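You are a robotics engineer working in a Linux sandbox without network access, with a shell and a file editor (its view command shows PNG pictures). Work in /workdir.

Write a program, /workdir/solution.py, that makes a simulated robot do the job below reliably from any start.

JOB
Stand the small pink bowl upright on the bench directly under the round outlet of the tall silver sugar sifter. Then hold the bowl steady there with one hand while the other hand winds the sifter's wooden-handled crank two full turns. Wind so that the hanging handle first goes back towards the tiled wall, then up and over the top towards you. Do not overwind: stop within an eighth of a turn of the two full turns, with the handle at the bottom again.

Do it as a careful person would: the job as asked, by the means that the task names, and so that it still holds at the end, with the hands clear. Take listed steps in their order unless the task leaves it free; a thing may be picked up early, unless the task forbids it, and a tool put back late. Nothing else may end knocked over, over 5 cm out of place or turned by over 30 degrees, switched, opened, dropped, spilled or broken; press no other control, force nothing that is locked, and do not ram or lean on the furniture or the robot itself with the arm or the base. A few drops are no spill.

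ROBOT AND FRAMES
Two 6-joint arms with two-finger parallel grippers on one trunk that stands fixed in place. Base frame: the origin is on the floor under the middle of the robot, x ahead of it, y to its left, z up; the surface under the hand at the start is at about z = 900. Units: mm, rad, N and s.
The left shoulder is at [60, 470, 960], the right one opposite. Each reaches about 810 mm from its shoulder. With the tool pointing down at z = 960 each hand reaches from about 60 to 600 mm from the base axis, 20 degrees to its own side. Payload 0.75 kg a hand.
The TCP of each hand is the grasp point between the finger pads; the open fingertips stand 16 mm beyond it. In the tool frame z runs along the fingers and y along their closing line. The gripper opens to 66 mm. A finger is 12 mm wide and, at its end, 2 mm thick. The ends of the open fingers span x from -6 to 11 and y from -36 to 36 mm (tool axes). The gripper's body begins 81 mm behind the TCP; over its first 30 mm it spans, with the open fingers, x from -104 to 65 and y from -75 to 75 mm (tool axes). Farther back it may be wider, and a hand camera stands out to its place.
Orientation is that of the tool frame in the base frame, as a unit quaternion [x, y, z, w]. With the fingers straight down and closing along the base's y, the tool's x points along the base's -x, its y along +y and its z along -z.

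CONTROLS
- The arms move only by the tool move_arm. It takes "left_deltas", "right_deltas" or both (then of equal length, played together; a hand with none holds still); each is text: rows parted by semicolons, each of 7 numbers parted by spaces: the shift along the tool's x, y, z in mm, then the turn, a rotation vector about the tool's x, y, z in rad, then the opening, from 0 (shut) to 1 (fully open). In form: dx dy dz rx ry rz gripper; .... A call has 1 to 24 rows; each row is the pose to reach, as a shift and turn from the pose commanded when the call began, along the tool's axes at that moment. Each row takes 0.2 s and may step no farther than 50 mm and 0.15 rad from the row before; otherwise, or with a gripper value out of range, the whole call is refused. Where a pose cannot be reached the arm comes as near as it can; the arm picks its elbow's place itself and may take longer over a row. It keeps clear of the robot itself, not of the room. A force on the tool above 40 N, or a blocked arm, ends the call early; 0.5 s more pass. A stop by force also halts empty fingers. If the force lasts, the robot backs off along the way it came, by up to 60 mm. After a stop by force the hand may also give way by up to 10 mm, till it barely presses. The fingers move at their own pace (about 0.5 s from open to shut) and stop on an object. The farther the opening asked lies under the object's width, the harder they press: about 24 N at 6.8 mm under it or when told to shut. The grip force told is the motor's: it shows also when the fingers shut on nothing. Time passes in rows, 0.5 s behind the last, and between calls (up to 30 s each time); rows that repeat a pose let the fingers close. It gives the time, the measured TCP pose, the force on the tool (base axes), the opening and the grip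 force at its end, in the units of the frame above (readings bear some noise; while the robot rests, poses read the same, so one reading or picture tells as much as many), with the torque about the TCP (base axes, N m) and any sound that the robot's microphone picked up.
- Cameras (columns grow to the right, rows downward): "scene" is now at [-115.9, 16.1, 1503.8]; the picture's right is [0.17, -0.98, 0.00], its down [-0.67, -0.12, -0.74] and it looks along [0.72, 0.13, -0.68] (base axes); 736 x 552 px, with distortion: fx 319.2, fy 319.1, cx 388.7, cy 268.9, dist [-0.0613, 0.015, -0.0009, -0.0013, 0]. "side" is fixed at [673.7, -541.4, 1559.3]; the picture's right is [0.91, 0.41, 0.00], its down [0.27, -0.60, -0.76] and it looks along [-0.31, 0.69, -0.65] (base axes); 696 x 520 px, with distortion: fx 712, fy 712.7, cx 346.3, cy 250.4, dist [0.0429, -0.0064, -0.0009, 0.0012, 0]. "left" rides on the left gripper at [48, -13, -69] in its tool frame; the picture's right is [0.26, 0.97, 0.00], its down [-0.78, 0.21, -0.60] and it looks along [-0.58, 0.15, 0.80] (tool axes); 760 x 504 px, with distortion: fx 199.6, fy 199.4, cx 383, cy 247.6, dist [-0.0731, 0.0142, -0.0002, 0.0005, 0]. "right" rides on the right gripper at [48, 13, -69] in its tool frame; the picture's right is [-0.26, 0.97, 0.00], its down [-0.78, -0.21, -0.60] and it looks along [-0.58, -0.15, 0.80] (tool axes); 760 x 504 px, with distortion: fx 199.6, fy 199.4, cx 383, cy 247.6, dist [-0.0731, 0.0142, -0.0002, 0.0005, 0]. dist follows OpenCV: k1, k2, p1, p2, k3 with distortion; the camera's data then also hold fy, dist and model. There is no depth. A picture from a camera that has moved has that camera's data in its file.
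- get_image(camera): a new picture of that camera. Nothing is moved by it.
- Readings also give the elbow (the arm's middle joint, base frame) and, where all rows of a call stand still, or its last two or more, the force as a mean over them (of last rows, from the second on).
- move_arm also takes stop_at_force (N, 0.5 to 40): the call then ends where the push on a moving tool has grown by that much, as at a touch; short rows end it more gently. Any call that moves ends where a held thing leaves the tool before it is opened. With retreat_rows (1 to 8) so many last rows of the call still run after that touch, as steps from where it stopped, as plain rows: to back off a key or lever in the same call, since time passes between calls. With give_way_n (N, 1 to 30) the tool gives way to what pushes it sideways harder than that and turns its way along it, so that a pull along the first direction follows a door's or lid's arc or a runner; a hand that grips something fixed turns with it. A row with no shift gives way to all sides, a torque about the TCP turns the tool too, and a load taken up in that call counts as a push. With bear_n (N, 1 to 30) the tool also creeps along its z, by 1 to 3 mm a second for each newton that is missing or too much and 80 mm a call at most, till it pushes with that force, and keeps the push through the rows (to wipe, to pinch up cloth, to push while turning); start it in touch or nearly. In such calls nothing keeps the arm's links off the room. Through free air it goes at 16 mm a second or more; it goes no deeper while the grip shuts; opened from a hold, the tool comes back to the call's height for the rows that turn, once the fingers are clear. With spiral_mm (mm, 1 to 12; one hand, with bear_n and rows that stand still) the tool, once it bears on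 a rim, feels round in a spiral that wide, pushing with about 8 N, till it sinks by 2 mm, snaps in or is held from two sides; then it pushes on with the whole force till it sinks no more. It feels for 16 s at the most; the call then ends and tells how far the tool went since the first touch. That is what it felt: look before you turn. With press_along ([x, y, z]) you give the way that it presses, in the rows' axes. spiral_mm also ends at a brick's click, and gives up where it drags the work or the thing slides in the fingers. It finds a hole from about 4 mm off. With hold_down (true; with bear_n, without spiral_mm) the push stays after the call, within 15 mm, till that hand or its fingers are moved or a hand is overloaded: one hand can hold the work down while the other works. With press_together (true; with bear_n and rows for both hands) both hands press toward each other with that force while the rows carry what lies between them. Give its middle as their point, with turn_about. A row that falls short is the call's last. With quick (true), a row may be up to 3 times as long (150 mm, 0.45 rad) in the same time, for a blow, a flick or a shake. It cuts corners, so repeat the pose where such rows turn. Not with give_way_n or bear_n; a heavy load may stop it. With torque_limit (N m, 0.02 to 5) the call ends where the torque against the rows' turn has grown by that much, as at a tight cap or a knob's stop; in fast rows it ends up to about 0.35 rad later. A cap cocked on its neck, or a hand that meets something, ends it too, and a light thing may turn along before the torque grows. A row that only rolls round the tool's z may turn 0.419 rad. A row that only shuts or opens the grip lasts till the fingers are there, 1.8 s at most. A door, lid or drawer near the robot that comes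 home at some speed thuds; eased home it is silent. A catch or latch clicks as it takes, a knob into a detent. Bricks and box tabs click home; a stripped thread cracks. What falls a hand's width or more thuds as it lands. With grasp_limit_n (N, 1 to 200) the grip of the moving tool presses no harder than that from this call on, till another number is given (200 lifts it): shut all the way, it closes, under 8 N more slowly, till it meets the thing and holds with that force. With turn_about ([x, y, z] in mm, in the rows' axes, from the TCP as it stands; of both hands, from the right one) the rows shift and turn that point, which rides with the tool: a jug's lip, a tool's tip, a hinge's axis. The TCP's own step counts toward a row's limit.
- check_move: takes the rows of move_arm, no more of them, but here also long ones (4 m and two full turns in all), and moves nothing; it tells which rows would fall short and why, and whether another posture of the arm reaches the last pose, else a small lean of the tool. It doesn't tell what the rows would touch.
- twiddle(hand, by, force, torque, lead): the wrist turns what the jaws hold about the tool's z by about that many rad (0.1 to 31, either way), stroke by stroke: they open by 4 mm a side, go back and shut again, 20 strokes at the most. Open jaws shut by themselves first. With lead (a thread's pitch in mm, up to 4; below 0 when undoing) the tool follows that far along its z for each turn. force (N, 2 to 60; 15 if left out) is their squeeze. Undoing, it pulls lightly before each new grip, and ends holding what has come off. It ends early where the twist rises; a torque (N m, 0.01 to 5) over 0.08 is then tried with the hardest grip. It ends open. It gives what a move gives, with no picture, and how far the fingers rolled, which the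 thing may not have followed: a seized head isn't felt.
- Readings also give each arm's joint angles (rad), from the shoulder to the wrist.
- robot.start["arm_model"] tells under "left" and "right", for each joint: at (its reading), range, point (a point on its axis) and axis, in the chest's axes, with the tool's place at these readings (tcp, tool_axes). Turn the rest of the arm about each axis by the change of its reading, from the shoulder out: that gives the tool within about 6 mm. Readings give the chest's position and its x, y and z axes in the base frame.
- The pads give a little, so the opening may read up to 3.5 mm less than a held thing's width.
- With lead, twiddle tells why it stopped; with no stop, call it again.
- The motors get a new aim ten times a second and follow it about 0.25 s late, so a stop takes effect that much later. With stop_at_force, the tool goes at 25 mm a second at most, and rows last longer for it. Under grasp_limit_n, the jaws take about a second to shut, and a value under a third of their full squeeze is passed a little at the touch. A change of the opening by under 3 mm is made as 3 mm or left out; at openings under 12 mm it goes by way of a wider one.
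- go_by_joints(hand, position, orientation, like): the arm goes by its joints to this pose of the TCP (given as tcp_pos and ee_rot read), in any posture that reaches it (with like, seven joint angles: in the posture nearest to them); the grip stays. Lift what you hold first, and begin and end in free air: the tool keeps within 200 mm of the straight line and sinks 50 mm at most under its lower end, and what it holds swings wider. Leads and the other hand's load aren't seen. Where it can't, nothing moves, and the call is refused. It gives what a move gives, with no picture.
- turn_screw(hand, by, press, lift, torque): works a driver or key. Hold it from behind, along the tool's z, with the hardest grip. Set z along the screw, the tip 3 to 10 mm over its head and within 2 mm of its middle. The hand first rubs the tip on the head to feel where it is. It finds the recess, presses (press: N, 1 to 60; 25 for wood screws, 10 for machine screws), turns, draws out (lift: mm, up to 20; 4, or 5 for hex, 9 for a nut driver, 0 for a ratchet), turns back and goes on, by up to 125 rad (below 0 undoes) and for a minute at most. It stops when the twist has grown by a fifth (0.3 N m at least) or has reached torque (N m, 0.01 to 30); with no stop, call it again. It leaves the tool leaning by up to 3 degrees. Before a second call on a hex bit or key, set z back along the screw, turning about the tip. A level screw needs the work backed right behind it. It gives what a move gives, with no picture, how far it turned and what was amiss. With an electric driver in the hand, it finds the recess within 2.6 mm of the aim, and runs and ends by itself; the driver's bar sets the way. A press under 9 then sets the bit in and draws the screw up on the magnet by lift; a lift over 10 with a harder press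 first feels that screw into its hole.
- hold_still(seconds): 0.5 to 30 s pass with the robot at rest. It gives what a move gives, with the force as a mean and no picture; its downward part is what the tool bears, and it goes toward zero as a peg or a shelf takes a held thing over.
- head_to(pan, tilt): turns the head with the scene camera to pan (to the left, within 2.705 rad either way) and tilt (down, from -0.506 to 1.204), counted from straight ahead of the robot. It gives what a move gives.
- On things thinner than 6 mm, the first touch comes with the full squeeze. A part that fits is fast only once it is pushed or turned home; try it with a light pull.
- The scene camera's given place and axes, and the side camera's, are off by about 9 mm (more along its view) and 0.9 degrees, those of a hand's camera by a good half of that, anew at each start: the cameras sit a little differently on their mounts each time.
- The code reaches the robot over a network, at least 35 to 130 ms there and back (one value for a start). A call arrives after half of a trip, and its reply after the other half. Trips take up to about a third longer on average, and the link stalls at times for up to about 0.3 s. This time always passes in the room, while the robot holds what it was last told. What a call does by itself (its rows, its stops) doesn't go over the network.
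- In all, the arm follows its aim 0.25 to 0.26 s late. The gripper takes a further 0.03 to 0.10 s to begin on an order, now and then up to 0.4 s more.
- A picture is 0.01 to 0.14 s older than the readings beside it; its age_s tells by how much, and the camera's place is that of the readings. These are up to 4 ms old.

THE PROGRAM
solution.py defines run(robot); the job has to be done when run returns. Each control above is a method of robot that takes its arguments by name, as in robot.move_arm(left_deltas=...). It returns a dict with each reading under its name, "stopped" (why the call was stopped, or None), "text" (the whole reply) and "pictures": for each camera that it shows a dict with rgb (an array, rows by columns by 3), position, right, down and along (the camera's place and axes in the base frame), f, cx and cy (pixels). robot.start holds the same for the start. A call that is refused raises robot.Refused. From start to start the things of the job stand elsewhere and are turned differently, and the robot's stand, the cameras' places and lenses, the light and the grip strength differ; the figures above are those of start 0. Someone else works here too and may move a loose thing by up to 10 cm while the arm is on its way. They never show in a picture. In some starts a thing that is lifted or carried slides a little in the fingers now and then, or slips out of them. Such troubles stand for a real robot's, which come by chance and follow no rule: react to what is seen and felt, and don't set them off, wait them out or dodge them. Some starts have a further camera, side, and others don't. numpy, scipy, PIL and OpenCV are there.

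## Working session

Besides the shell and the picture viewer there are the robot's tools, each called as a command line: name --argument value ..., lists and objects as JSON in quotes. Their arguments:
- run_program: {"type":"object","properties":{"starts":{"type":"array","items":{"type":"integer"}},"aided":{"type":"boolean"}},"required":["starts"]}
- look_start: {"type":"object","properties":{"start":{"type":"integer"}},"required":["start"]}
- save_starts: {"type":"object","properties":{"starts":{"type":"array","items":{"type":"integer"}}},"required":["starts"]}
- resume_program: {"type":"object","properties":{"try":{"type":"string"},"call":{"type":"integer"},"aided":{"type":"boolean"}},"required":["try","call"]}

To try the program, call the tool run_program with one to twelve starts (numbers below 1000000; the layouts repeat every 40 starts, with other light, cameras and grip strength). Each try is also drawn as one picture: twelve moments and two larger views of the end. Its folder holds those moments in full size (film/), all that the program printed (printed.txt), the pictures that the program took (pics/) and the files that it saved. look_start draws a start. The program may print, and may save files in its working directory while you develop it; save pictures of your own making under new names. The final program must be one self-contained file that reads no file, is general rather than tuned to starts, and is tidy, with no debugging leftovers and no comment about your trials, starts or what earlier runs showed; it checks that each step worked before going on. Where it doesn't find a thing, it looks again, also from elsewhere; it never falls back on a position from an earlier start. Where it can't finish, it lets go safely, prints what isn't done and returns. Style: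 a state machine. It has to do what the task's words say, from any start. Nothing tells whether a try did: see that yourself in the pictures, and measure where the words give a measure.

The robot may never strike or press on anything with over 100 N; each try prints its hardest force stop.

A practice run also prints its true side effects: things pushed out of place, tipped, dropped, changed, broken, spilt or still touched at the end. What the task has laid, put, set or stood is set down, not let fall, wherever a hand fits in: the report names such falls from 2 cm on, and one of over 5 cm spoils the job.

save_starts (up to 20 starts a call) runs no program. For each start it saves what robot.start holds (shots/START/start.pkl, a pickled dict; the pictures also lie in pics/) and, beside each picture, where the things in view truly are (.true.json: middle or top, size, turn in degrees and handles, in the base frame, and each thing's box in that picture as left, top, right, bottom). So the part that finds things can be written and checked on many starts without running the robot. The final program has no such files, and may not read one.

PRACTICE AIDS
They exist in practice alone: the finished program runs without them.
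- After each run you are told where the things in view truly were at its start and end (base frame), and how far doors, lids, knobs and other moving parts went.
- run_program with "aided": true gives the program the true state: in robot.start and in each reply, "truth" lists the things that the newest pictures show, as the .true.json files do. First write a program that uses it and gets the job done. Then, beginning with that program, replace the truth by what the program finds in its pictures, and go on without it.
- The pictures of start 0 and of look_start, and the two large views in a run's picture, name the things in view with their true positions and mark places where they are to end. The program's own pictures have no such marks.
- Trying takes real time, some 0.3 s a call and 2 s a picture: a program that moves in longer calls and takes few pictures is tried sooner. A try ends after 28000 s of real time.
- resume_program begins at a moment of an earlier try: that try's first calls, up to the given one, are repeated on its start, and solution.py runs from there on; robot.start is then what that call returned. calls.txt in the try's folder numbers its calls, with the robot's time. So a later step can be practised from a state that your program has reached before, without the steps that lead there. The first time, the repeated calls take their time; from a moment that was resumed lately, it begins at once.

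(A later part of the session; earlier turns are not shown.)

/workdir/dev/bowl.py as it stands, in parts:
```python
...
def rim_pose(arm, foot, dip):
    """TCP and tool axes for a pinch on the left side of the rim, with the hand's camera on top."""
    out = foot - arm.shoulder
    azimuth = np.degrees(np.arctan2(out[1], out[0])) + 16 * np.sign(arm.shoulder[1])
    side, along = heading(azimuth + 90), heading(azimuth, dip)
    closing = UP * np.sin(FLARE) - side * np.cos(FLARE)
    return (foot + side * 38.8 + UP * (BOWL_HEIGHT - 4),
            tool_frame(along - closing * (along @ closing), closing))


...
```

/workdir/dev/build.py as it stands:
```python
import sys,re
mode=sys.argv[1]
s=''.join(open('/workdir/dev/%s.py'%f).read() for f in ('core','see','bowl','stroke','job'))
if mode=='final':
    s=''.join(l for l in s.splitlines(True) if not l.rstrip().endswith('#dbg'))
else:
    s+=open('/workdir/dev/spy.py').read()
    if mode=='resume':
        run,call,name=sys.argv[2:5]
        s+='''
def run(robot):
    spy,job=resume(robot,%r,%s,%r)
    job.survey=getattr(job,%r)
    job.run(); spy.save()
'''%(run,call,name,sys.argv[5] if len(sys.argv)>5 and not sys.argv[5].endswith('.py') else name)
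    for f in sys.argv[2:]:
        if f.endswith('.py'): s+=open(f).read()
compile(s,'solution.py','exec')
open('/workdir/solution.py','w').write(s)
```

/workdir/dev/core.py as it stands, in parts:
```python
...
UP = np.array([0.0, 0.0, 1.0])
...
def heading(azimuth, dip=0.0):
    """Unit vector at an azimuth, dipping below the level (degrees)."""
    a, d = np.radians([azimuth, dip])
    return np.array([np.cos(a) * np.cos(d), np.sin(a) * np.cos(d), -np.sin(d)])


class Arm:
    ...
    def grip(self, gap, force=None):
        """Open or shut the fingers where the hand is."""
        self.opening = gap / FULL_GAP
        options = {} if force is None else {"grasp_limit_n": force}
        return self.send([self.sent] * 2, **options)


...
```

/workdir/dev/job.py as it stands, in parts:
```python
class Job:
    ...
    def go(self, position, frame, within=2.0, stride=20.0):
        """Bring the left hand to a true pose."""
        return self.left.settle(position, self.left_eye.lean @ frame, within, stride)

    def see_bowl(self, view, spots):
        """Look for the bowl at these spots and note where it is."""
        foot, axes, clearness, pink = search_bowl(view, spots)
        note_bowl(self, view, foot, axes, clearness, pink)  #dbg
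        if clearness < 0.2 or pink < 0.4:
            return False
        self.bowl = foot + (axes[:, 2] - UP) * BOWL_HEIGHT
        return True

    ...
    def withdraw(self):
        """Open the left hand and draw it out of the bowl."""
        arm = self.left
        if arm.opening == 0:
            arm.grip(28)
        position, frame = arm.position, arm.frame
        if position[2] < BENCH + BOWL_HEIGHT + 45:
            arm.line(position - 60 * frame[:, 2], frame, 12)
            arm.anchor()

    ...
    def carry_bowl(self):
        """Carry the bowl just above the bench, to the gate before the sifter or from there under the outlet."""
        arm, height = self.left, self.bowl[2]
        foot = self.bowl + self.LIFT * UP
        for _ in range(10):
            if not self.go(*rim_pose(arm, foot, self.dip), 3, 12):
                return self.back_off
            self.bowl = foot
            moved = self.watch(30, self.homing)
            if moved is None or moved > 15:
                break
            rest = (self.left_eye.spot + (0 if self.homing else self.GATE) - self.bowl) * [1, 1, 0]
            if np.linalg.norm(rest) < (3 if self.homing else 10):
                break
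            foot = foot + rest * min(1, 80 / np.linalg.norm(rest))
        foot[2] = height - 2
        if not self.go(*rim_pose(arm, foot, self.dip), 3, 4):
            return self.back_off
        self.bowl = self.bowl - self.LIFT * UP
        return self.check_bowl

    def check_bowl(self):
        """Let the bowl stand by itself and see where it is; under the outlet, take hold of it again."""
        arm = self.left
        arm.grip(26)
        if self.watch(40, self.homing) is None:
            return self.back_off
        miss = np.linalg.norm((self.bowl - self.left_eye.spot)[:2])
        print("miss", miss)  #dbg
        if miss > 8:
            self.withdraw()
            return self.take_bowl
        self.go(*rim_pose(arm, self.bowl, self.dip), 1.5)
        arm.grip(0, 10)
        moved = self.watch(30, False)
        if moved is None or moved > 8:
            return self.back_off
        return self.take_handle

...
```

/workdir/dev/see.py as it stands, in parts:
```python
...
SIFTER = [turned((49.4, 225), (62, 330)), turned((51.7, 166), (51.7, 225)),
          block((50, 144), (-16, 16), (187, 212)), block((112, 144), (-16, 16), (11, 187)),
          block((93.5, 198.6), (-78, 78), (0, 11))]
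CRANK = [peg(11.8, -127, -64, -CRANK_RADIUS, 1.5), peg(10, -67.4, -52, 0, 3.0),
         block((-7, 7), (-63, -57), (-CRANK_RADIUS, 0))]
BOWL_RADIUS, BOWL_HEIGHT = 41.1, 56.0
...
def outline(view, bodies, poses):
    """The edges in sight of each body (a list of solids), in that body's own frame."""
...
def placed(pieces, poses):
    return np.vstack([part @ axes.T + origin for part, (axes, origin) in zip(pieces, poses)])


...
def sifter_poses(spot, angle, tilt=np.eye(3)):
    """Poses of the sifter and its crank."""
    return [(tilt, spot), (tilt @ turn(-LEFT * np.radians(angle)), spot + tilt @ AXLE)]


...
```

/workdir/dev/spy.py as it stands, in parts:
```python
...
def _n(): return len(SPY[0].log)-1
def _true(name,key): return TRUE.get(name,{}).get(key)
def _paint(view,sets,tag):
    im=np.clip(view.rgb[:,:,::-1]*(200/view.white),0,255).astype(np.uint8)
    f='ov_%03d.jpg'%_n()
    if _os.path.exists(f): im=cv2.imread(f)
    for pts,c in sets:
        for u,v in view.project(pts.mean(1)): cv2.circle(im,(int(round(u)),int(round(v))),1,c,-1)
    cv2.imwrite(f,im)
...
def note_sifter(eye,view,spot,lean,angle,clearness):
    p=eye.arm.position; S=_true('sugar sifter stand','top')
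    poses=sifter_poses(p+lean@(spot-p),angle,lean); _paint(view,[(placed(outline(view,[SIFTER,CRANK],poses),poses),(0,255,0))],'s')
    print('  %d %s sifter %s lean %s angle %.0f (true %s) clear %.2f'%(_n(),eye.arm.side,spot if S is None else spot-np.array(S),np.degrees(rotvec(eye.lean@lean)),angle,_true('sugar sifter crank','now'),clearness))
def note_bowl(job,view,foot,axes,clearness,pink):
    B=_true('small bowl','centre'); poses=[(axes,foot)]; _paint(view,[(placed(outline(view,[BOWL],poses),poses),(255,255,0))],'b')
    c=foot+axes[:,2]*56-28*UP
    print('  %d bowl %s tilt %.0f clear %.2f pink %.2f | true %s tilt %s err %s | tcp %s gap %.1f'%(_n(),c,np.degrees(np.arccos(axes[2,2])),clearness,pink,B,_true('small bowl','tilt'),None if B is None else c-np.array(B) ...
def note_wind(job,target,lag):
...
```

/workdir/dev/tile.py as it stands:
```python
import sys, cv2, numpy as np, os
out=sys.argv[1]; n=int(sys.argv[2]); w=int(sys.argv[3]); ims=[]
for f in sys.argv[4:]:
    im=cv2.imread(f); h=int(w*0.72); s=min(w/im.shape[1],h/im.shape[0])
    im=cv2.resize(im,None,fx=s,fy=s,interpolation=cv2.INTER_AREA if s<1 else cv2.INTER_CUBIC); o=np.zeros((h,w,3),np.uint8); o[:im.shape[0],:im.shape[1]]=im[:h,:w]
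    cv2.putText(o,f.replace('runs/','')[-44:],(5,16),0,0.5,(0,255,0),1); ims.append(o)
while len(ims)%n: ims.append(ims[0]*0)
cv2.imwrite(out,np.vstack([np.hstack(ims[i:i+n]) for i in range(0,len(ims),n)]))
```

```bash
cd /workdir && cat runs/016_start0/printed.txt | cut -c1-200
```

```text
== survey  call 0 t=0
scene sifter [601.1  16.9 907.6] 0.41810575127601624
== find_bowl  call 8 t=20
  11 bowl [445.8 -56.  929.1] tilt 5 clear 0.52 pink 0.87 | true [428.0, -53.0, 928.0] tilt 0 err [17.8 -3.   1.1] | tcp [ 329.4  291.6 1121.3] gap 66.0
  13 left sifter [-4.4 -5.5  7.8] lean [ 2.1 -2.  -2.4] angle 1 (true 0.0) clear 0.51
  13 bowl [434.3 -68.9 928. ] tilt 1 clear 0.40 pink 0.53 | true [428.0, -53.0, 928.0] tilt 0 err [  6.3 -15.9  -0. ] | tcp [ 384.1  138.6 1099. ] gap 66.0
== take_bowl  call 13 t=26
dip 55 homing False
  15 bowl [432.2 -61.  922.3] tilt 5 clear 0.63 pink 0.79 | true [428.0, -53.0, 928.0] tilt 0 err [ 4.2 -8.  -5.7] | tcp [ 420.3    6.  1034.2] gap 30.0
  17 bowl [368.2 -64.  920.2] tilt 2 clear 0.28 pink 0.14 | true [368.0, -51.0, 928.0] tilt 0 err [  0.2 -13.   -7.8] | tcp [439.8 -12.8 981.8] gap 30.0
== back_off  call 17 t=31
  20 bowl [363.7 -60.  922.7] tilt 3 clear 0.37 pink 0.35 | true [359.0, -51.0, 928.0] tilt 0 err [ 4.7 -9.  -5.3] | tcp [ 415.8   14.3 1032.2] gap 30.0
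== find_bowl  call 21 t=36
  24 bowl [375.8 -54.7 929.2] tilt 4 clear 0.51 pink 0.94 | true [359.0, -51.0, 928.0] tilt 0 err [16.8 -3.7  1.2] | tcp [ 329.1  291.7 1120.7] gap 30.0
  26 left sifter [-2.3 -9.8  3.8] lean [ 2.1 -1.9 -2.1] angle 0 (true 0.0) clear 0.54
  26 bowl [ 233.7 -266.4  930.2] tilt 2 clear 0.23 pink 0.21 | true [359.0, -51.0, 928.0] tilt 0 err [-125.3 -215.4    2.2] | tcp [ 367.8  137.4 1096.7] gap 30.0
== take_bowl  call 26 t=42
dip 60 homing False
  28 bowl [364.4 -58.  922.6] tilt 4 clear 0.58 pink 0.79 | true [359.0, -51.0, 928.0] tilt 0 err [ 5.4 -7.  -5.4] | tcp [ 372.    15.4 1040.1] gap 30.0
  30 bowl [359.3 -63.5 916.5] tilt 3 clear 0.58 pink 0.69 | true [359.0, -51.0, 928.0] tilt 0 err [  0.3 -12.5 -11.5] | tcp [380.  -13.1 985.3] gap 30.0
  33 bowl [357.1 -59.  923.8] tilt 1 clear 0.60 pink 0.60 | true [359.0, -51.0, 928.0] tilt 0 err [-1.9 -8.  -4.2] | tcp [386.8 -36.4 941.4] gap 30.0
== carry_bowl  call 35 t=54
  38 bowl [361.2 -60.8 936.8] tilt 2 clear 0.43 pink 0.54 | true [362.0, -53.0, 941.0] tilt 0 err [-0.8 -7.8 -4.2] | tcp [384.2 -31.7 959.7] gap 4.0
  40 bowl [432.  -24.5 935.9] tilt 2 clear 0.45 pink 0.54 | true [433.0, -17.0, 939.0] tilt 1 err [-1.  -7.5 -3.1] | tcp [450.8   6.8 959. ] gap 4.0
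  42 bowl [461.2  -8.5 933.2] tilt 2 clear 0.41 pink 0.53 | true [464.0, 0.0, 939.0] tilt 1 err [-2.8 -8.5 -5.8] | tcp [480.5  24.3 958.3] gap 4.0
== check_bowl  call 43 t=62
  45 bowl [462.   -8.4 923.8] tilt 4 clear 0.55 pink 0.63 | true [465.0, 0.0, 928.0] tilt 0 err [-3.  -8.4 -4.2] | tcp [480.4  24.6 944. ] gap 25.7
miss 127.06845635132409
== take_bowl  call 47 t=66
dip 42 homing True
  49 left sifter [ -2.8 -10.    0.6] lean [ 2.9 -2.3 -2.1] angle -1 (true 0.0) clear 0.63
  49 bowl [462.9 -13.  924.6] tilt 2 clear 0.63 pink 0.89 | true [465.0, 0.0, 928.0] tilt 0 err [ -2.1 -13.   -3.4] | tcp [ 427.    72.1 1016.7] gap 30.0
  51 left sifter [ 2.3 -9.6 -1.9] lean [ 2.  -1.7 -2.6] angle -0 (true 0.0) clear 0.76
  51 bowl [461.  -14.5 926. ] tilt 3 clear 0.54 pink 0.66 | true [465.0, 0.0, 928.0] tilt 0 err [ -4.  -14.5  -2. ] | tcp [460.4  39.4 979. ] gap 30.0
  54 left sifter [ 6.6 -8.9 -5.7] lean [ 2.3 -0.2 -1.7] angle -0 (true 0.0) clear 0.83
  54 bowl [458.4 -13.9 924.2] tilt 0 clear 0.58 pink 0.58 | true [465.0, 0.0, 928.0] tilt 0 err [ -6.6 -13.9  -3.8] | tcp [482.6  18.7 948.7] gap 30.0
== carry_bowl  call 55 t=76
  58 left sifter [  7.4 -14.8  -5.9] lean [ 1.6 -0.3 -3.5] angle -0 (true 0.0) clear 0.82
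  58 bowl [464.9 -17.1 934.1] tilt 4 clear 0.42 pink 0.55 | true [472.0, -3.0, 937.0] tilt 4 err [ -7.1 -14.1  -2.9] | tcp [480.7  19.6 958.1] gap 7.3
  60 left sifter [ -5.  -12.4  -3.1] lean [ 2.8 -2.  -1.3] angle -1 (true 0.0) clear 0.58
  60 bowl [539.9  -3.8 935.7] tilt 3 clear 0.44 pink 0.51 | true [548.0, 10.0, 938.0] tilt 5 err [ -8.1 -13.8  -2.3] | tcp [553.7  33.6 958.9] gap 7.3
  62 left sifter [ -6.4 -14.   -1. ] lean [ 3.2 -2.8 -0.5] angle 1 (true 0.0) clear 0.56
  62 bowl [589.5   4.1 935.4] tilt 2 clear 0.41 pink 0.46 | true [594.0, 22.0, 937.0] tilt 6 err [ -4.5 -17.9  -1.6] | tcp [597.3  46.  959.6] gap 7.3
  65 left sifter [ -6.7 -14.1  -1.1] lean [ 3.1 -2.9 -0.7] angle 1 (true 0.0) clear 0.59
  65 bowl [584.8   5.6 934.6] tilt 3 clear 0.39 pink 0.39 | true [590.0, 24.0, 935.0] tilt 6 err [ -5.2 -18.4  -0.4] | tcp [592.6  47.7 958.8] gap 7.3
== check_bowl  call 69 t=91
  71 left sifter [ -7.4 -13.5   0.5] lean [ 2.8 -2.3 -1.8] angle -0 (true 0.0) clear 0.65
  71 bowl [597.1 -25.3 920.8] tilt 5 clear 0.34 pink 0.40 | true [591.0, 26.0, 933.0] tilt 13 err [  6.1 -51.3 -12.2] | tcp [592.9  48.4 945.1] gap 26.4
== back_off  call 71 t=92
  74 bowl [593.9   6.9 925.2] tilt 3 clear 0.59 pink 0.93 | true [596.0, 23.0, 928.0] tilt 0 err [ -2.1 -16.1  -2.8] | tcp [549.8  73.3 968.6] gap 26.4
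== take_bowl  call 74 t=95
dip 42 homing True
  77 left sifter [ -3.2 -13.5  -0.7] lean [ 3.2 -2.4 -1.2] angle -0 (true 0.0) clear 0.59
  77 bowl [594.9   9.2 926.5] tilt 4 clear 0.63 pink 0.83 | true [596.0, 23.0, 928.0] tilt 0 err [ -1.1 -13.8  -1.5] | tcp [ 545.1   81.2 1012.5] gap 30.4
  80 left sifter [ -5.2 -13.3  -0.4] lean [ 3.4 -2.5 -1.2] angle 1 (true 0.0) clear 0.57
  80 bowl [593.1   8.3 928.2] tilt 5 clear 0.56 pink 0.61 | true [596.0, 23.0, 928.0] tilt 0 err [ -2.9 -14.7   0.2] | tcp [585.1  60.9 976.7] gap 30.4
  82 left sifter [ -6.7 -13.6  -1.1] lean [ 3.1 -2.9 -0.7] angle 1 (true 0.0) clear 0.62
  82 bowl [591.5   9.7 926.9] tilt 1 clear 0.56 pink 0.52 | true [596.0, 23.0, 928.0] tilt 0 err [ -4.5 -13.3  -1.1] | tcp [610.2  42.5 952.2] gap 30.4
== carry_bowl  call 86 t=109
  89 left sifter [ -6.4 -14.9  -0.5] lean [ 3.1 -2.9 -0.1] angle 1 (true 0.0) clear 0.54
  89 bowl [593.1  11.7 937.8] tilt 1 clear 0.47 pink 0.55 | true [599.0, 26.0, 939.0] tilt 1 err [ -5.9 -14.3  -1.2] | tcp [607.6  45.6 960.8] gap 9.6
  92 left sifter [ -6.8 -14.5  -0.6] lean [ 3.2 -2.9 -0.1] angle 1 (true 0.0) clear 0.56
  92 bowl [584.8   5.  937. ] tilt 2 clear 0.43 pink 0.35 | true [590.0, 18.0, 938.0] tilt 1 err [ -5.2 -13.   -1. ] | tcp [599.   38.1 960.4] gap 9.6
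== check_bowl  call 93 t=116
  95 left sifter [ -5.7 -12.4  -1.5] lean [ 2.4 -2.7 -1.1] angle 1 (true 0.0) clear 0.60
  95 bowl [585.5   4.5 927.1] tilt 0 clear 0.61 pink 0.54 | true [590.0, 18.0, 928.0] tilt 0 err [ -4.5 -13.5  -0.9] | tcp [597.4  37.1 950.2] gap 25.7
miss 3.330886748864612
  100 bowl [592.4   2.3 928.1] tilt 5 clear 0.39 pink 0.32 | true [598.0, 18.0, 928.0] tilt 1 err [ -5.6 -15.7   0.1] | tcp [603.3  39.6 954.3] gap 6.6
== back_off  call 100 t=122
  104 bowl [595.4   4.1 926.2] tilt 5 clear 0.62 pink 0.73 | true [598.0, 18.0, 928.0] tilt 0 err [ -2.6 -13.9  -1.8] | tcp [563.2  62.6 995.1] gap 27.4
== take_bowl  call 104 t=126
dip 39 homing True
  106 left sifter [ -3.5 -13.5  -0.4] lean [ 2.9 -2.3 -1.6] angle 0 (true 0.0) clear 0.57
  106 bowl [596.9   2.4 925.8] tilt 4 clear 0.59 pink 0.84 | true [598.0, 18.0, 928.0] tilt 0 err [ -1.1 -15.6  -2.2] | tcp [ 545.2   78.5 1016.2] gap 30.4
  109 left sifter [ -5.2 -14.2  -0.3] lean [ 3.1 -2.3 -1.4] angle 0 (true 0.0) clear 0.57
  109 bowl [595.5   2.1 927.7] tilt 6 clear 0.59 pink 0.60 | true [598.0, 18.0, 928.0] tilt 0 err [ -2.5 -15.9  -0.3] | tcp [585.5  54.3 975.3] gap 30.4
  111 left sifter [ -6.8 -14.5  -1.2] lean [ 2.9 -2.7 -0.9] angle 1 (true 0.0) clear 0.55
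  111 bowl [592.6   3.3 927. ] tilt 1 clear 0.57 pink 0.52 | true [598.0, 18.0, 928.0] tilt 0 err [ -5.4 -14.7  -1. ] | tcp [613.3  36.5 952.2] gap 30.4
== carry_bowl  call 114 t=139
  117 left sifter [ -7.  -14.6   0. ] lean [ 3.6 -2.6 -0.8] angle 1 (true 0.0) clear 0.58
  117 bowl [596.    4.5 933.3] tilt 3 clear 0.38 pink 0.50 | true [604.0, 20.0, 934.0] tilt 2 err [ -8.  -15.5  -0.7] | tcp [610.   38.8 961.4] gap 4.0
  120 left sifter [ -7.3 -15.7  -0.7] lean [ 3.1 -2.9 -0.5] angle 1 (true 0.0) clear 0.54
  120 bowl [581.9   4.2 935.2] tilt 4 clear 0.33 pink 0.44 | true [590.0, 20.0, 935.0] tilt 2 err [ -8.1 -15.8   0.2] | tcp [596.6  38.8 963.1] gap 4.0
== check_bowl  call 124 t=149
  126 left sifter [ -7.7 -16.1  -0.5] lean [ 2.9 -2.9 -1.1] angle 1 (true 0.0) clear 0.59
  126 bowl [582.8   6.1 931.8] tilt 5 clear 0.46 pink 0.58 | true [590.0, 21.0, 931.0] tilt 10 err [ -7.2 -14.9   0.8] | tcp [595.7  39.6 945.5] gap 25.7
miss 2.237800401578009
  132 bowl [582.6   6.4 927.9] tilt 4 clear 0.41 pink 0.57 | true [589.0, 20.0, 929.0] tilt 3 err [ -6.4 -13.6  -1.1] | tcp [596.2  40.3 953.7] gap 6.6
== take_handle  call 132 t=156
  134 right sifter [-1.9  0.7  1.4] lean [ 0.2  1.4 -3.4] angle 1 (true 0.0) clear 0.52
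  136 right sifter [ 3.1  2.1 -5.3] lean [ 2.3  1.8 -2.6] angle -1 (true 0.0) clear 0.59
handle gap 20.1
== wind  call 138 t=168
  140 right sifter [ 3.4  1.1 -0.7] lean [ 2.9  2.4 -1.8] angle 20 (true 21.5) clear 0.59
     wind to 26 lag 6.5 drive 5.0 end-in-tool [-11.3  -1.8 -16.9] gap 20.1 f [-16. -11.  -4.] q [ 58.  61. 115.  10.  35. 181.]
  142 right sifter [2.7 1.1 0.1] lean [ 3.2  1.9 -1.2] angle 45 (true 46.2) clear 0.57
     wind to 54 lag 9.2 drive 5.5 end-in-tool [-11.   -1.1 -16.3] gap 20.5 f [-13.  -8.  -8.] q [ 57.  65. 115.  -3.   8. 179.]
  144 right sifter [2.  0.6 0. ] lean [ 3.6  2.1 -0.3] angle 74 (true 75.2) clear 0.62
     wind to 81 lag 7.4 drive 6.3 end-in-tool [-10.7  -2.2 -10.1] gap 22.1 f [-10.  -9.  -6.] q [ 55.  67. 115.   2. -21. 157.]
  146 right sifter [ 2.2  0.7 -0. ] lean [3.5 2.3 0.5] angle 111 (true 111.7) clear 0.65
     wind to 109 lag -1.4 drive 6.8 end-in-tool [-10.1  -1.6  -6.9] gap 23.8 f [-9. -8. -2.] q [ 53.  67. 115. -18. -50. 159.]
  148 right sifter [ 2.1  0.7 -1.8] lean [3.5 2.1 0.7] angle 142 (true 142.0) clear 0.52
     wind to 137 lag -5.2 drive 6.7 end-in-tool [ -8.5  -1.3 -12.7] gap 23.4 f [-10.  -8.  -1.] q [ 50.  68. 115. -38. -77. 157.]
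  150 right sifter [ 2.8  1.3 -1.1] lean [2.3 2.8 1.9] angle 168 (true 168.2) clear 0.52
     wind to 164 lag -3.7 drive 6.3 end-in-tool [ -9.5  -1.2 -12.2] gap 23.4 f [-10. -10.   1.] q [  50.   72.  115.  -40. -109.  133.]
  152 right sifter [ 2.5  1.5 -0.9] lean [1.1 3.3 2.6] angle 195 (true 196.3) clear 0.52
     wind to 192 lag -3.4 drive 6.0 end-in-tool [-12.4  -1.9 -15.2] gap 21.4 f [-6. -8.  4.] q [  52.   77.  115.  -40. -137.  112.]
== drop_handle  call 152 t=184
  157 right sifter [1.5 4.3 5.9] lean [-0.2  5.6  3.2] angle 196 (true 198.3) clear 0.72
== take_handle  call 158 t=195
  160 right sifter [ 2.4  1.4 -1.6] lean [ 2.6  2.4 -1.4] angle 199 (true 198.3) clear 0.54
handle gap 23.1
== wind  call 162 t=202
  164 right sifter [1.  0.4 0.9] lean [ 2.2  3.2 -1.9] angle 230 (true 228.9) clear 0.42
     wind to -131 lag -1.5 drive 5.7 end-in-tool [-16.2  -2.6 -13.7] gap 24.1 f [9. 5. 1.] q [ 60.  30. 114.  39.  77. 173.]
  166 right sifter [-0.   0.7  3.6] lean [ 1.1  3.3 -2.7] angle 264 (true 261.5) clear 0.39
     wind to -102 lag -6.3 drive 5.6 end-in-tool [-17.9  -2.9 -10.9] gap 24.1 f [-0. -1.  2.] q [ 61.  34. 114.  40.  94. 187.]
  168 right sifter [-0.9  0.8 -0.4] lean [ 0.9  2.2 -2.9] angle 287 (true 287.4) clear 0.43
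     wind to -73 lag 0.3 drive 5.1 end-in-tool [-17.1  -2.7 -10.3] gap 23.8 f [ 6.  5. 10.] q [ 60.  39. 114.  40.  97. 192.]
  170 right sifter [ 0.5  0.9 -1.1] lean [ 1.   2.1 -2.9] angle 316 (true 317.1) clear 0.52
     wind to -43 lag 0.6 drive 5.1 end-in-tool [-13.5  -2.1 -12.5] gap 22.8 f [-9. -1. -1.] q [ 58.  47. 114.  39.  90. 188.]
  172 right sifter [ 0.3  1.2 -1.1] lean [ 1.7  2.1 -2.7] angle 344 (true 344.5) clear 0.49
     wind to -14 lag 2.2 drive 5.2 end-in-tool [-11.6  -2.3 -15.3] gap 21.1 f [-1.  3.  3.] q [ 56.  54. 115.  38.  73. 177.]
  174 right sifter [ 1.8  1.1 -1. ] lean [ 2.5  2.4 -2.2] angle 370 (true 370.9) clear 0.57
     wind to 16 lag 5.8 drive 5.4 end-in-tool [-11.8  -2.2 -15.9] gap 20.5 f [-16. -10.   1.] q [ 58.  59. 115.  19.  48. 178.]
  176 right sifter [ 2.1  0.9 -0.4] lean [ 3.2  2.1 -1.5] angle 400 (true 401.3) clear 0.53
     wind to 45 lag 4.8 drive 5.8 end-in-tool [-11.4  -1.2 -13.3] gap 20.8 f [-8. -4. -5.] q [ 57.  63. 115.   3.  17. 178.]
  178 right sifter [ 2.2  0.9 -0.5] lean [ 3.6  2.  -0.6] angle 428 (true 428.9) clear 0.59
     wind to 74 lag 6.3 drive 6.2 end-in-tool [-10.8  -2.3 -10.5] gap 21.8 f [-12.  -9.  -6.] q [ 55.  66. 115.  -1. -14. 164.]
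  180 right sifter [ 2.   0.5 -0.3] lean [3.4 2.2 0.5] angle 465 (true 466.1) clear 0.67
     wind to 104 lag -1.4 drive 6.7 end-in-tool [-9.9 -2.2 -6.9] gap 23.4 f [-8. -6. -1.] q [ 53.  67. 115. -15. -45. 158.]
  182 right sifter [ 2.6  0.7 -1.1] lean [2.7 3.  1.1] angle 498 (true 498.5) clear 0.54
     wind to 133 lag -5.3 drive 6.6 end-in-tool [ -7.6  -1.1 -11. ] gap 23.1 f [-11.  -9.  -0.] q [ 50.  68. 115. -38. -74. 160.]
  184 right sifter [ 2.7  1.4 -0.8] lean [2.  2.9 2.1] angle 524 (true 524.7) clear 0.53
     wind to 163 lag -1.8 drive 6.2 end-in-tool [ -7.2  -1.2 -11.3] gap 23.1 f [-14. -14.   0.] q [  50.   72.  114.  -40. -106.  135.]
   STOP call 185 stopped in row 4 (right hand): the held thing left the tool; the commanded pose is now the measured one
  186 right sifter [ 2.8  1.6 -0.4] lean [1.2 3.3 2.6] angle 556 (true 557.1) clear 0.51
     wind to 192 lag -4.5 drive 6.0 end-in-tool [-10.5  -1.4 -16.8] gap 20.8 f [-9. -5. -2.] q [  52.   77.  114.  -40. -136.  112.]
== drop_handle  call 186 t=232
  191 right sifter [2.6 3.9 5.9] lean [-0.3  5.7  3.4] angle 556 (true 558.5) clear 0.73
== take_handle  call 192 t=243
  194 right sifter [ 3.3  1.5 -1.2] lean [ 2.4  2.6 -1.2] angle 560 (true 558.5) clear 0.51
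handle gap 23.4
== wind  call 196 t=249
  198 right sifter [1.1 0.4 1.4] lean [ 2.1  2.9 -1.7] angle 588 (true 586.3) clear 0.44
     wind to -133 lag -1.3 drive 6.0 end-in-tool [-15.6  -2.4 -14.3] gap 24.1 f [17. 12.  7.] q [ 60.  30. 114.  38.  75. 171.]
  200 right sifter [0.2 0.4 3.5] lean [ 1.1  3.1 -2.6] angle 619 (true 616.7) clear 0.37
     wind to -107 lag -6.1 drive 5.9 end-in-tool [-16.4  -2.4 -13.5] gap 23.8 f [-1. -4.  2.] q [ 61.  33. 114.  40.  92. 185.]
  202 right sifter [-1.5  0.5  2.6] lean [ 1.4  2.9 -3.1] angle 645 (true 643.2) clear 0.39
     wind to -80 lag -5.1 drive 5.4 end-in-tool [-18.7  -2.4  -8.6] gap 23.8 f [1. 2. 6.] q [ 60.  38. 114.  40.  98. 192.]
  204 right sifter [-0.5  0.8 -0.7] lean [ 1.  2. -3.] angle 666 (true 665.9) clear 0.51
     wind to -53 lag 0.9 drive 5.0 end-in-tool [-16.   -2.2 -10.9] gap 23.4 f [-1.  5.  7.] q [ 59.  44. 114.  40.  95. 191.]
  206 right sifter [ 0.6  1.1 -1.2] lean [ 1.3  2.2 -2.8] angle 692 (true 692.7) clear 0.50
     wind to -27 lag 1.4 drive 5.1 end-in-tool [-13.6  -2.2 -14. ] gap 22.1 f [-12.  -2.  -0.] q [ 57.  51. 114.  40.  82. 182.]
  208 right sifter [ 2.4  1.1 -1.1] lean [ 2.2  2.4 -2.3] angle 717 (true 718.3) clear 0.54
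     wind to 0 lag 3.5 drive 5.2 end-in-tool [-12.8  -2.2 -15.6] gap 20.8 f [-12.  -7.   0.] q [ 57.  56. 114.  32.  61. 175.]
== drop_handle  call 208 t=264
  213 right sifter [ 4.1  3.2 -7.7] lean [ 1.9  1.6 -2.7] angle 713 (true 715.6) clear 0.60
== let_go  call 213 t=269
  218 left sifter [ -7.6 -12.9   0.2] lean [ 2.9 -3.  -1.8] angle -2 (true 715.6) clear 0.59
  218 bowl [592.7   9.5 926.3] tilt 2 clear 0.63 pink 0.83 | true [596.0, 24.0, 928.0] tilt 0 err [ -3.3 -14.5  -1.7] | tcp [554.   65.8 991.3] gap 27.4
== finish  call 219 t=281
```

View /workdir/runs/016_start0/film.png

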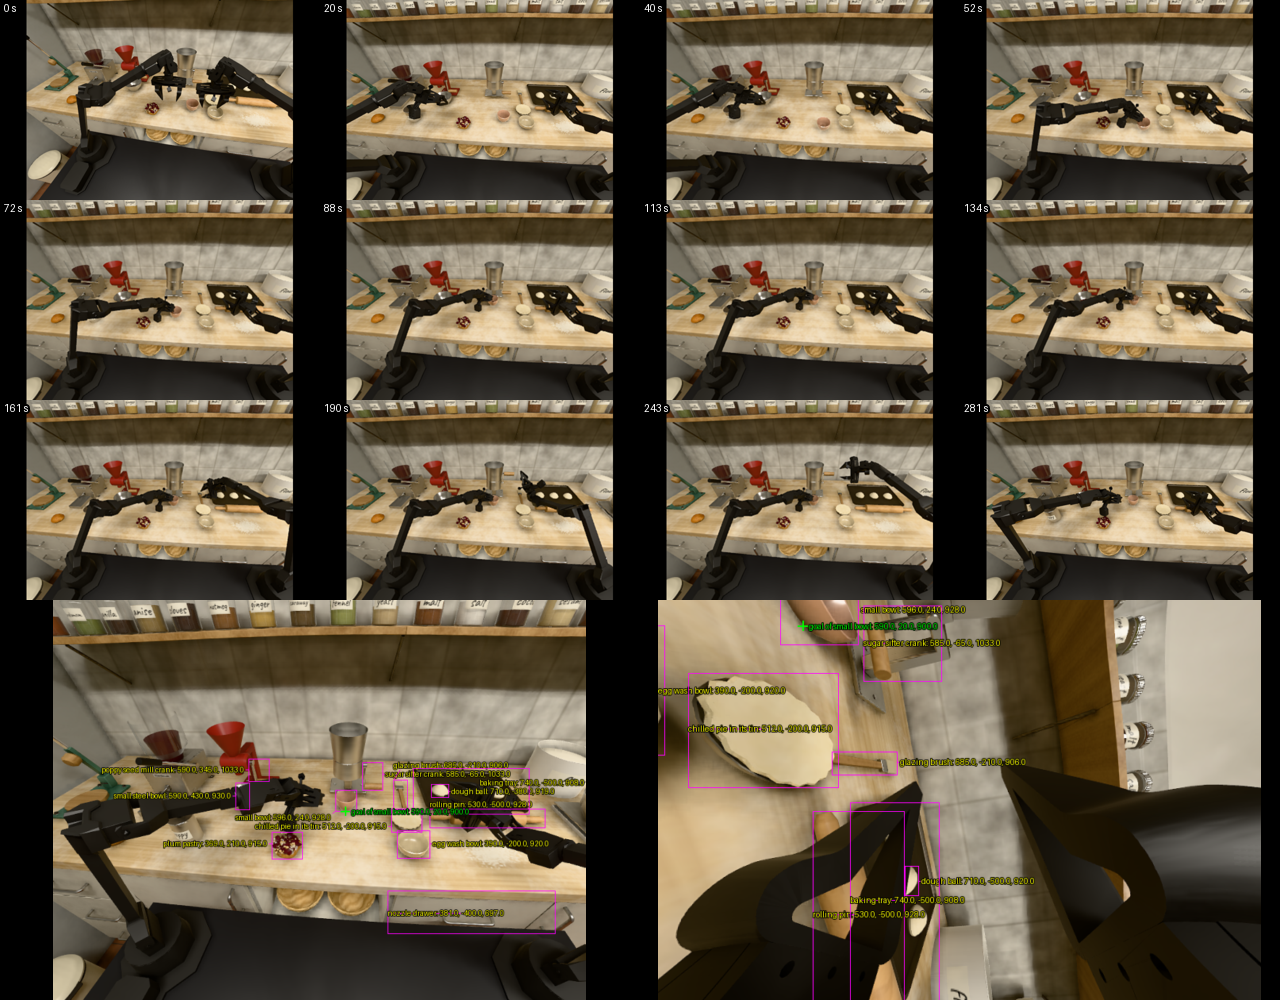

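```bash
cd /workdir && p=runs/016_start0; python dev/tile.py /tmp/a.png 3 640 $p/ov_013.jpg $p/ov_017.jpg $p/ov_020.jpg $p/ov_026.jpg $p/ov_054.jpg $p/ov_065.jpg $p/ov_071.jpg $p/ov_100.jpg $p/ov_126.jpg
```

```text
(no output)
```

View /tmp/a.png

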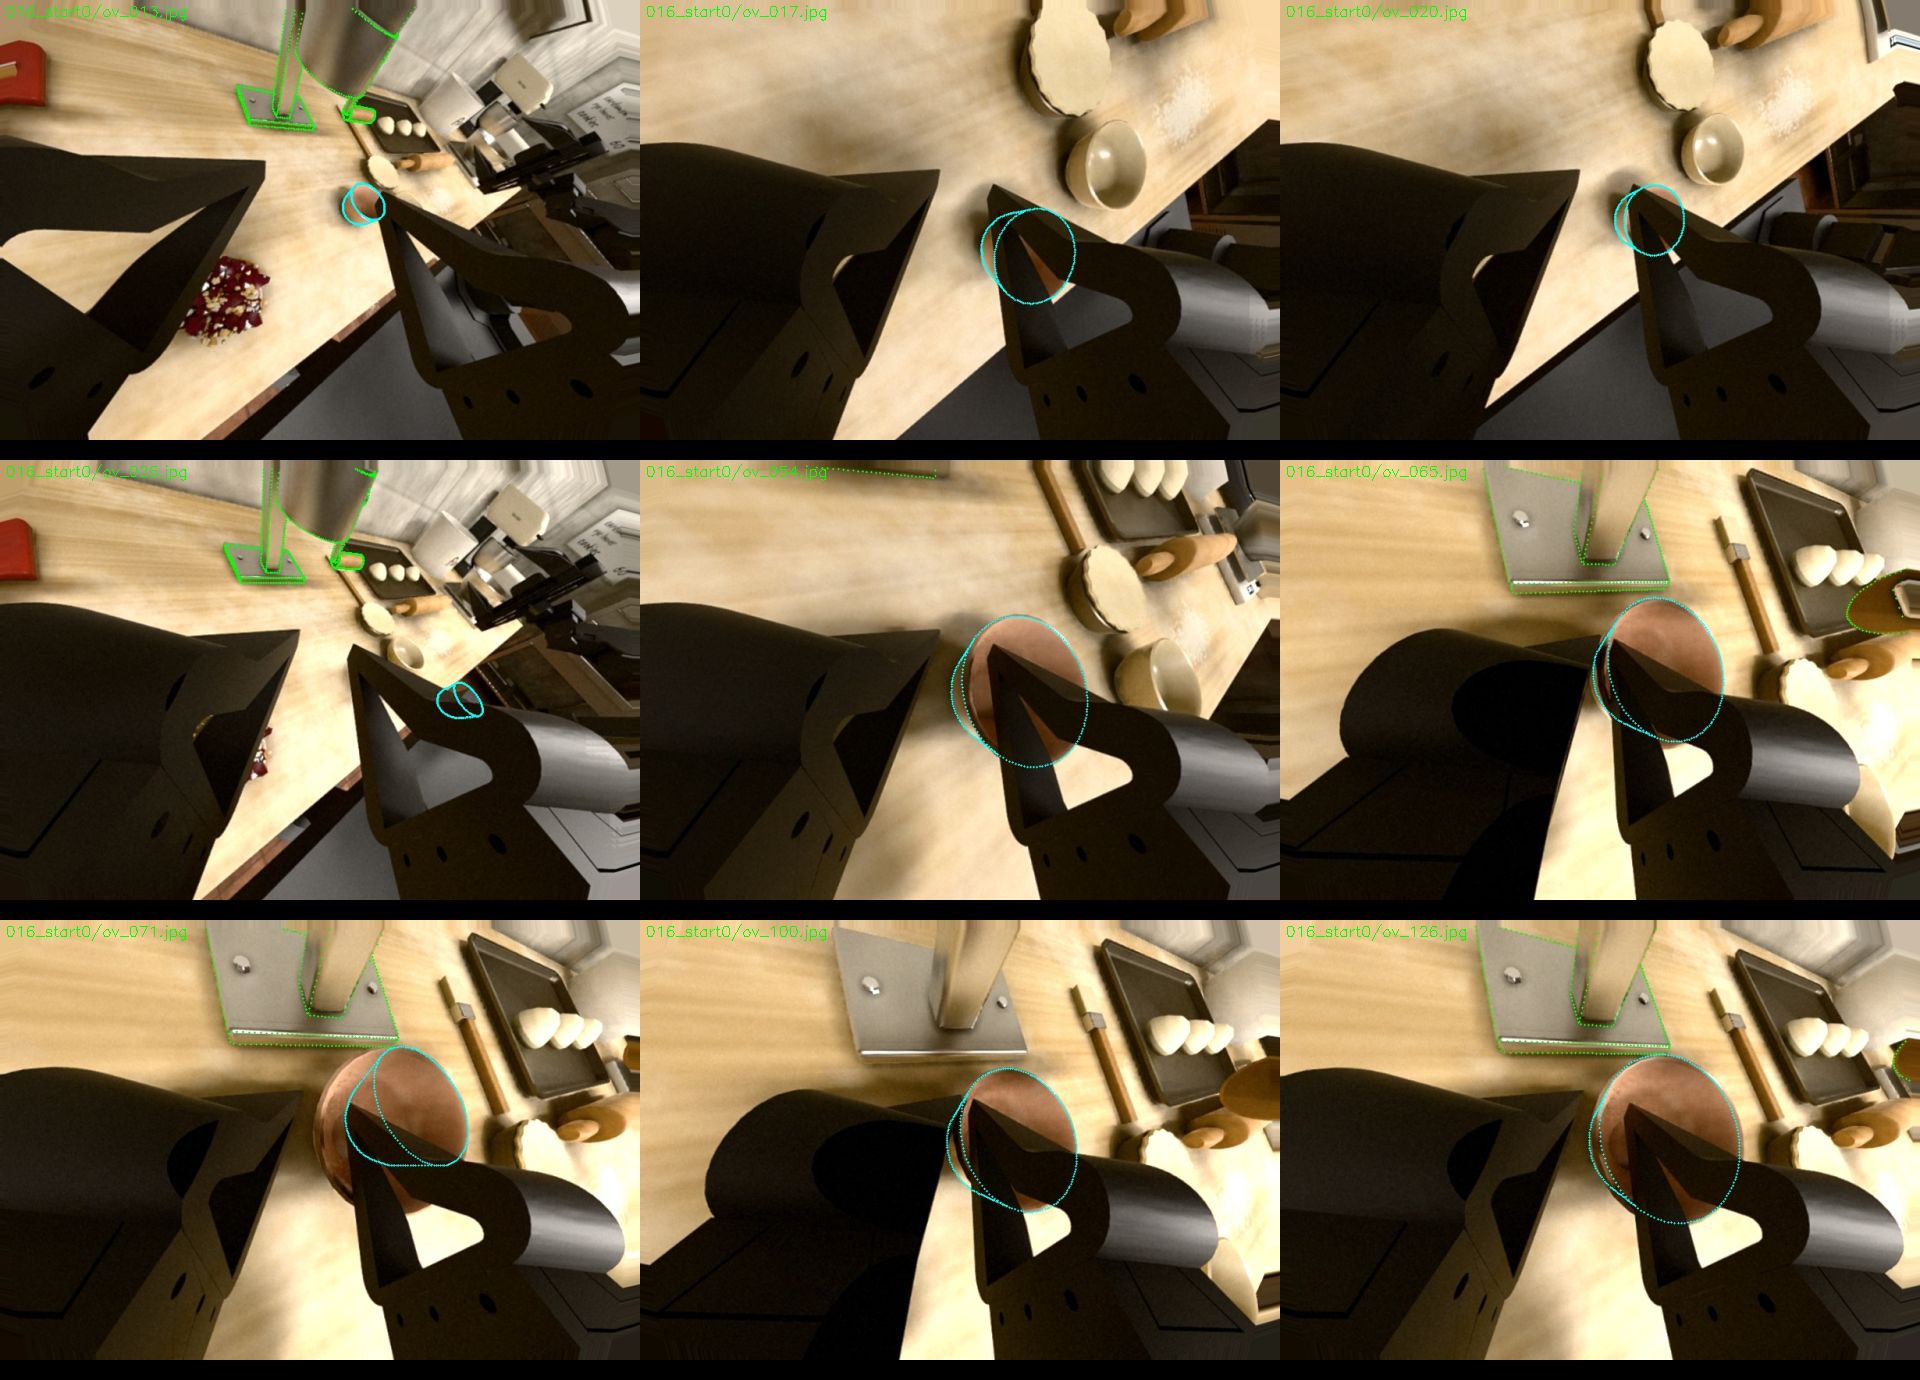

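```bash
cd /workdir && python - <<'EOF'
s=open('dev/job.py').read()
s=s.replace('''        if clearness < 0.2 or pink < 0.4:''','''        if clearness < 0.25 or pink < 0.28:''')
s=s.replace('''        foot[2] = height - 2
        if not self.go(*rim_pose(arm, foot, self.dip), 3, 4):
            return self.back_off
        self.bowl = self.bowl - self.LIFT * UP
''','''        drop = foot[2] - height
        if self.homing:
            drop = np.clip(self.bowl[2] - self.left_eye.spot[2], drop - 8, drop + 6)
        if not self.go(*rim_pose(arm, foot - (drop - 1) * UP, self.dip), 2, 4):
            return self.back_off
        self.bowl = self.bowl - drop * UP
''')
s=s.replace('''        self.go(*rim_pose(arm, self.bowl, self.dip), 1.5)
        arm.grip(0, 10)
''','''        arm.grip(0, 10)
''')
s=s.replace("arm.grip(26)","arm.grip(30)").replace("arm.grip(28)","arm.grip(30)")
open('dev/job.py','w').write(s)
s=open('dev/bowl.py').read()
s=s.replace('''    return (foot + side * 38.8 + UP * (BOWL_HEIGHT - 4),''','''    return (foot + side * 38.5 - heading(azimuth) * 2 + UP * (BOWL_HEIGHT - 3),''')
open('dev/bowl.py','w').write(s)
s=open('dev/spy.py').read()
s=s.replace("    c=foot+axes[:,2]*56-28*UP\n","    c=foot+axes[:,2]*56-28*UP; SPY[0].states[(_n(),'bowlview')]=dict(position=view.position,axes=view.axes,prior=job.bowl,found=c,true=B,tilt=_true('small bowl','tilt'))\n")
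s=s.replace("    poses=sifter_poses(p+lean@(spot-p),angle,lean); _paint(view,[(placed(outline(view,[SIFTER,CRANK],poses),poses),(0,255,0))],'s')\n",
"    poses=sifter_poses(p+lean@(spot-p),angle,lean); pts=placed(outline(view,[SIFTER,CRANK],poses),poses); _paint(view,[(pts,(0,255,0))],'s')\n    SPY[0].states[(_n(),'sifterview')]=dict(position=view.position,axes=view.axes,prior=eye.spot,tcp=p,found=spot,lean=lean,angle=angle,true=_true('sugar sifter crank','now'))\n")
s=s.replace("clear %.2f'%(_n(),eye.arm.side","clear %.2f n %d'%(_n(),eye.arm.side").replace("'now'),clearness))","'now'),clearness,len(pts)))")
open('dev/spy.py','w').write(s)
EOF
python dev/build.py dev
```

```text
(no output)
```

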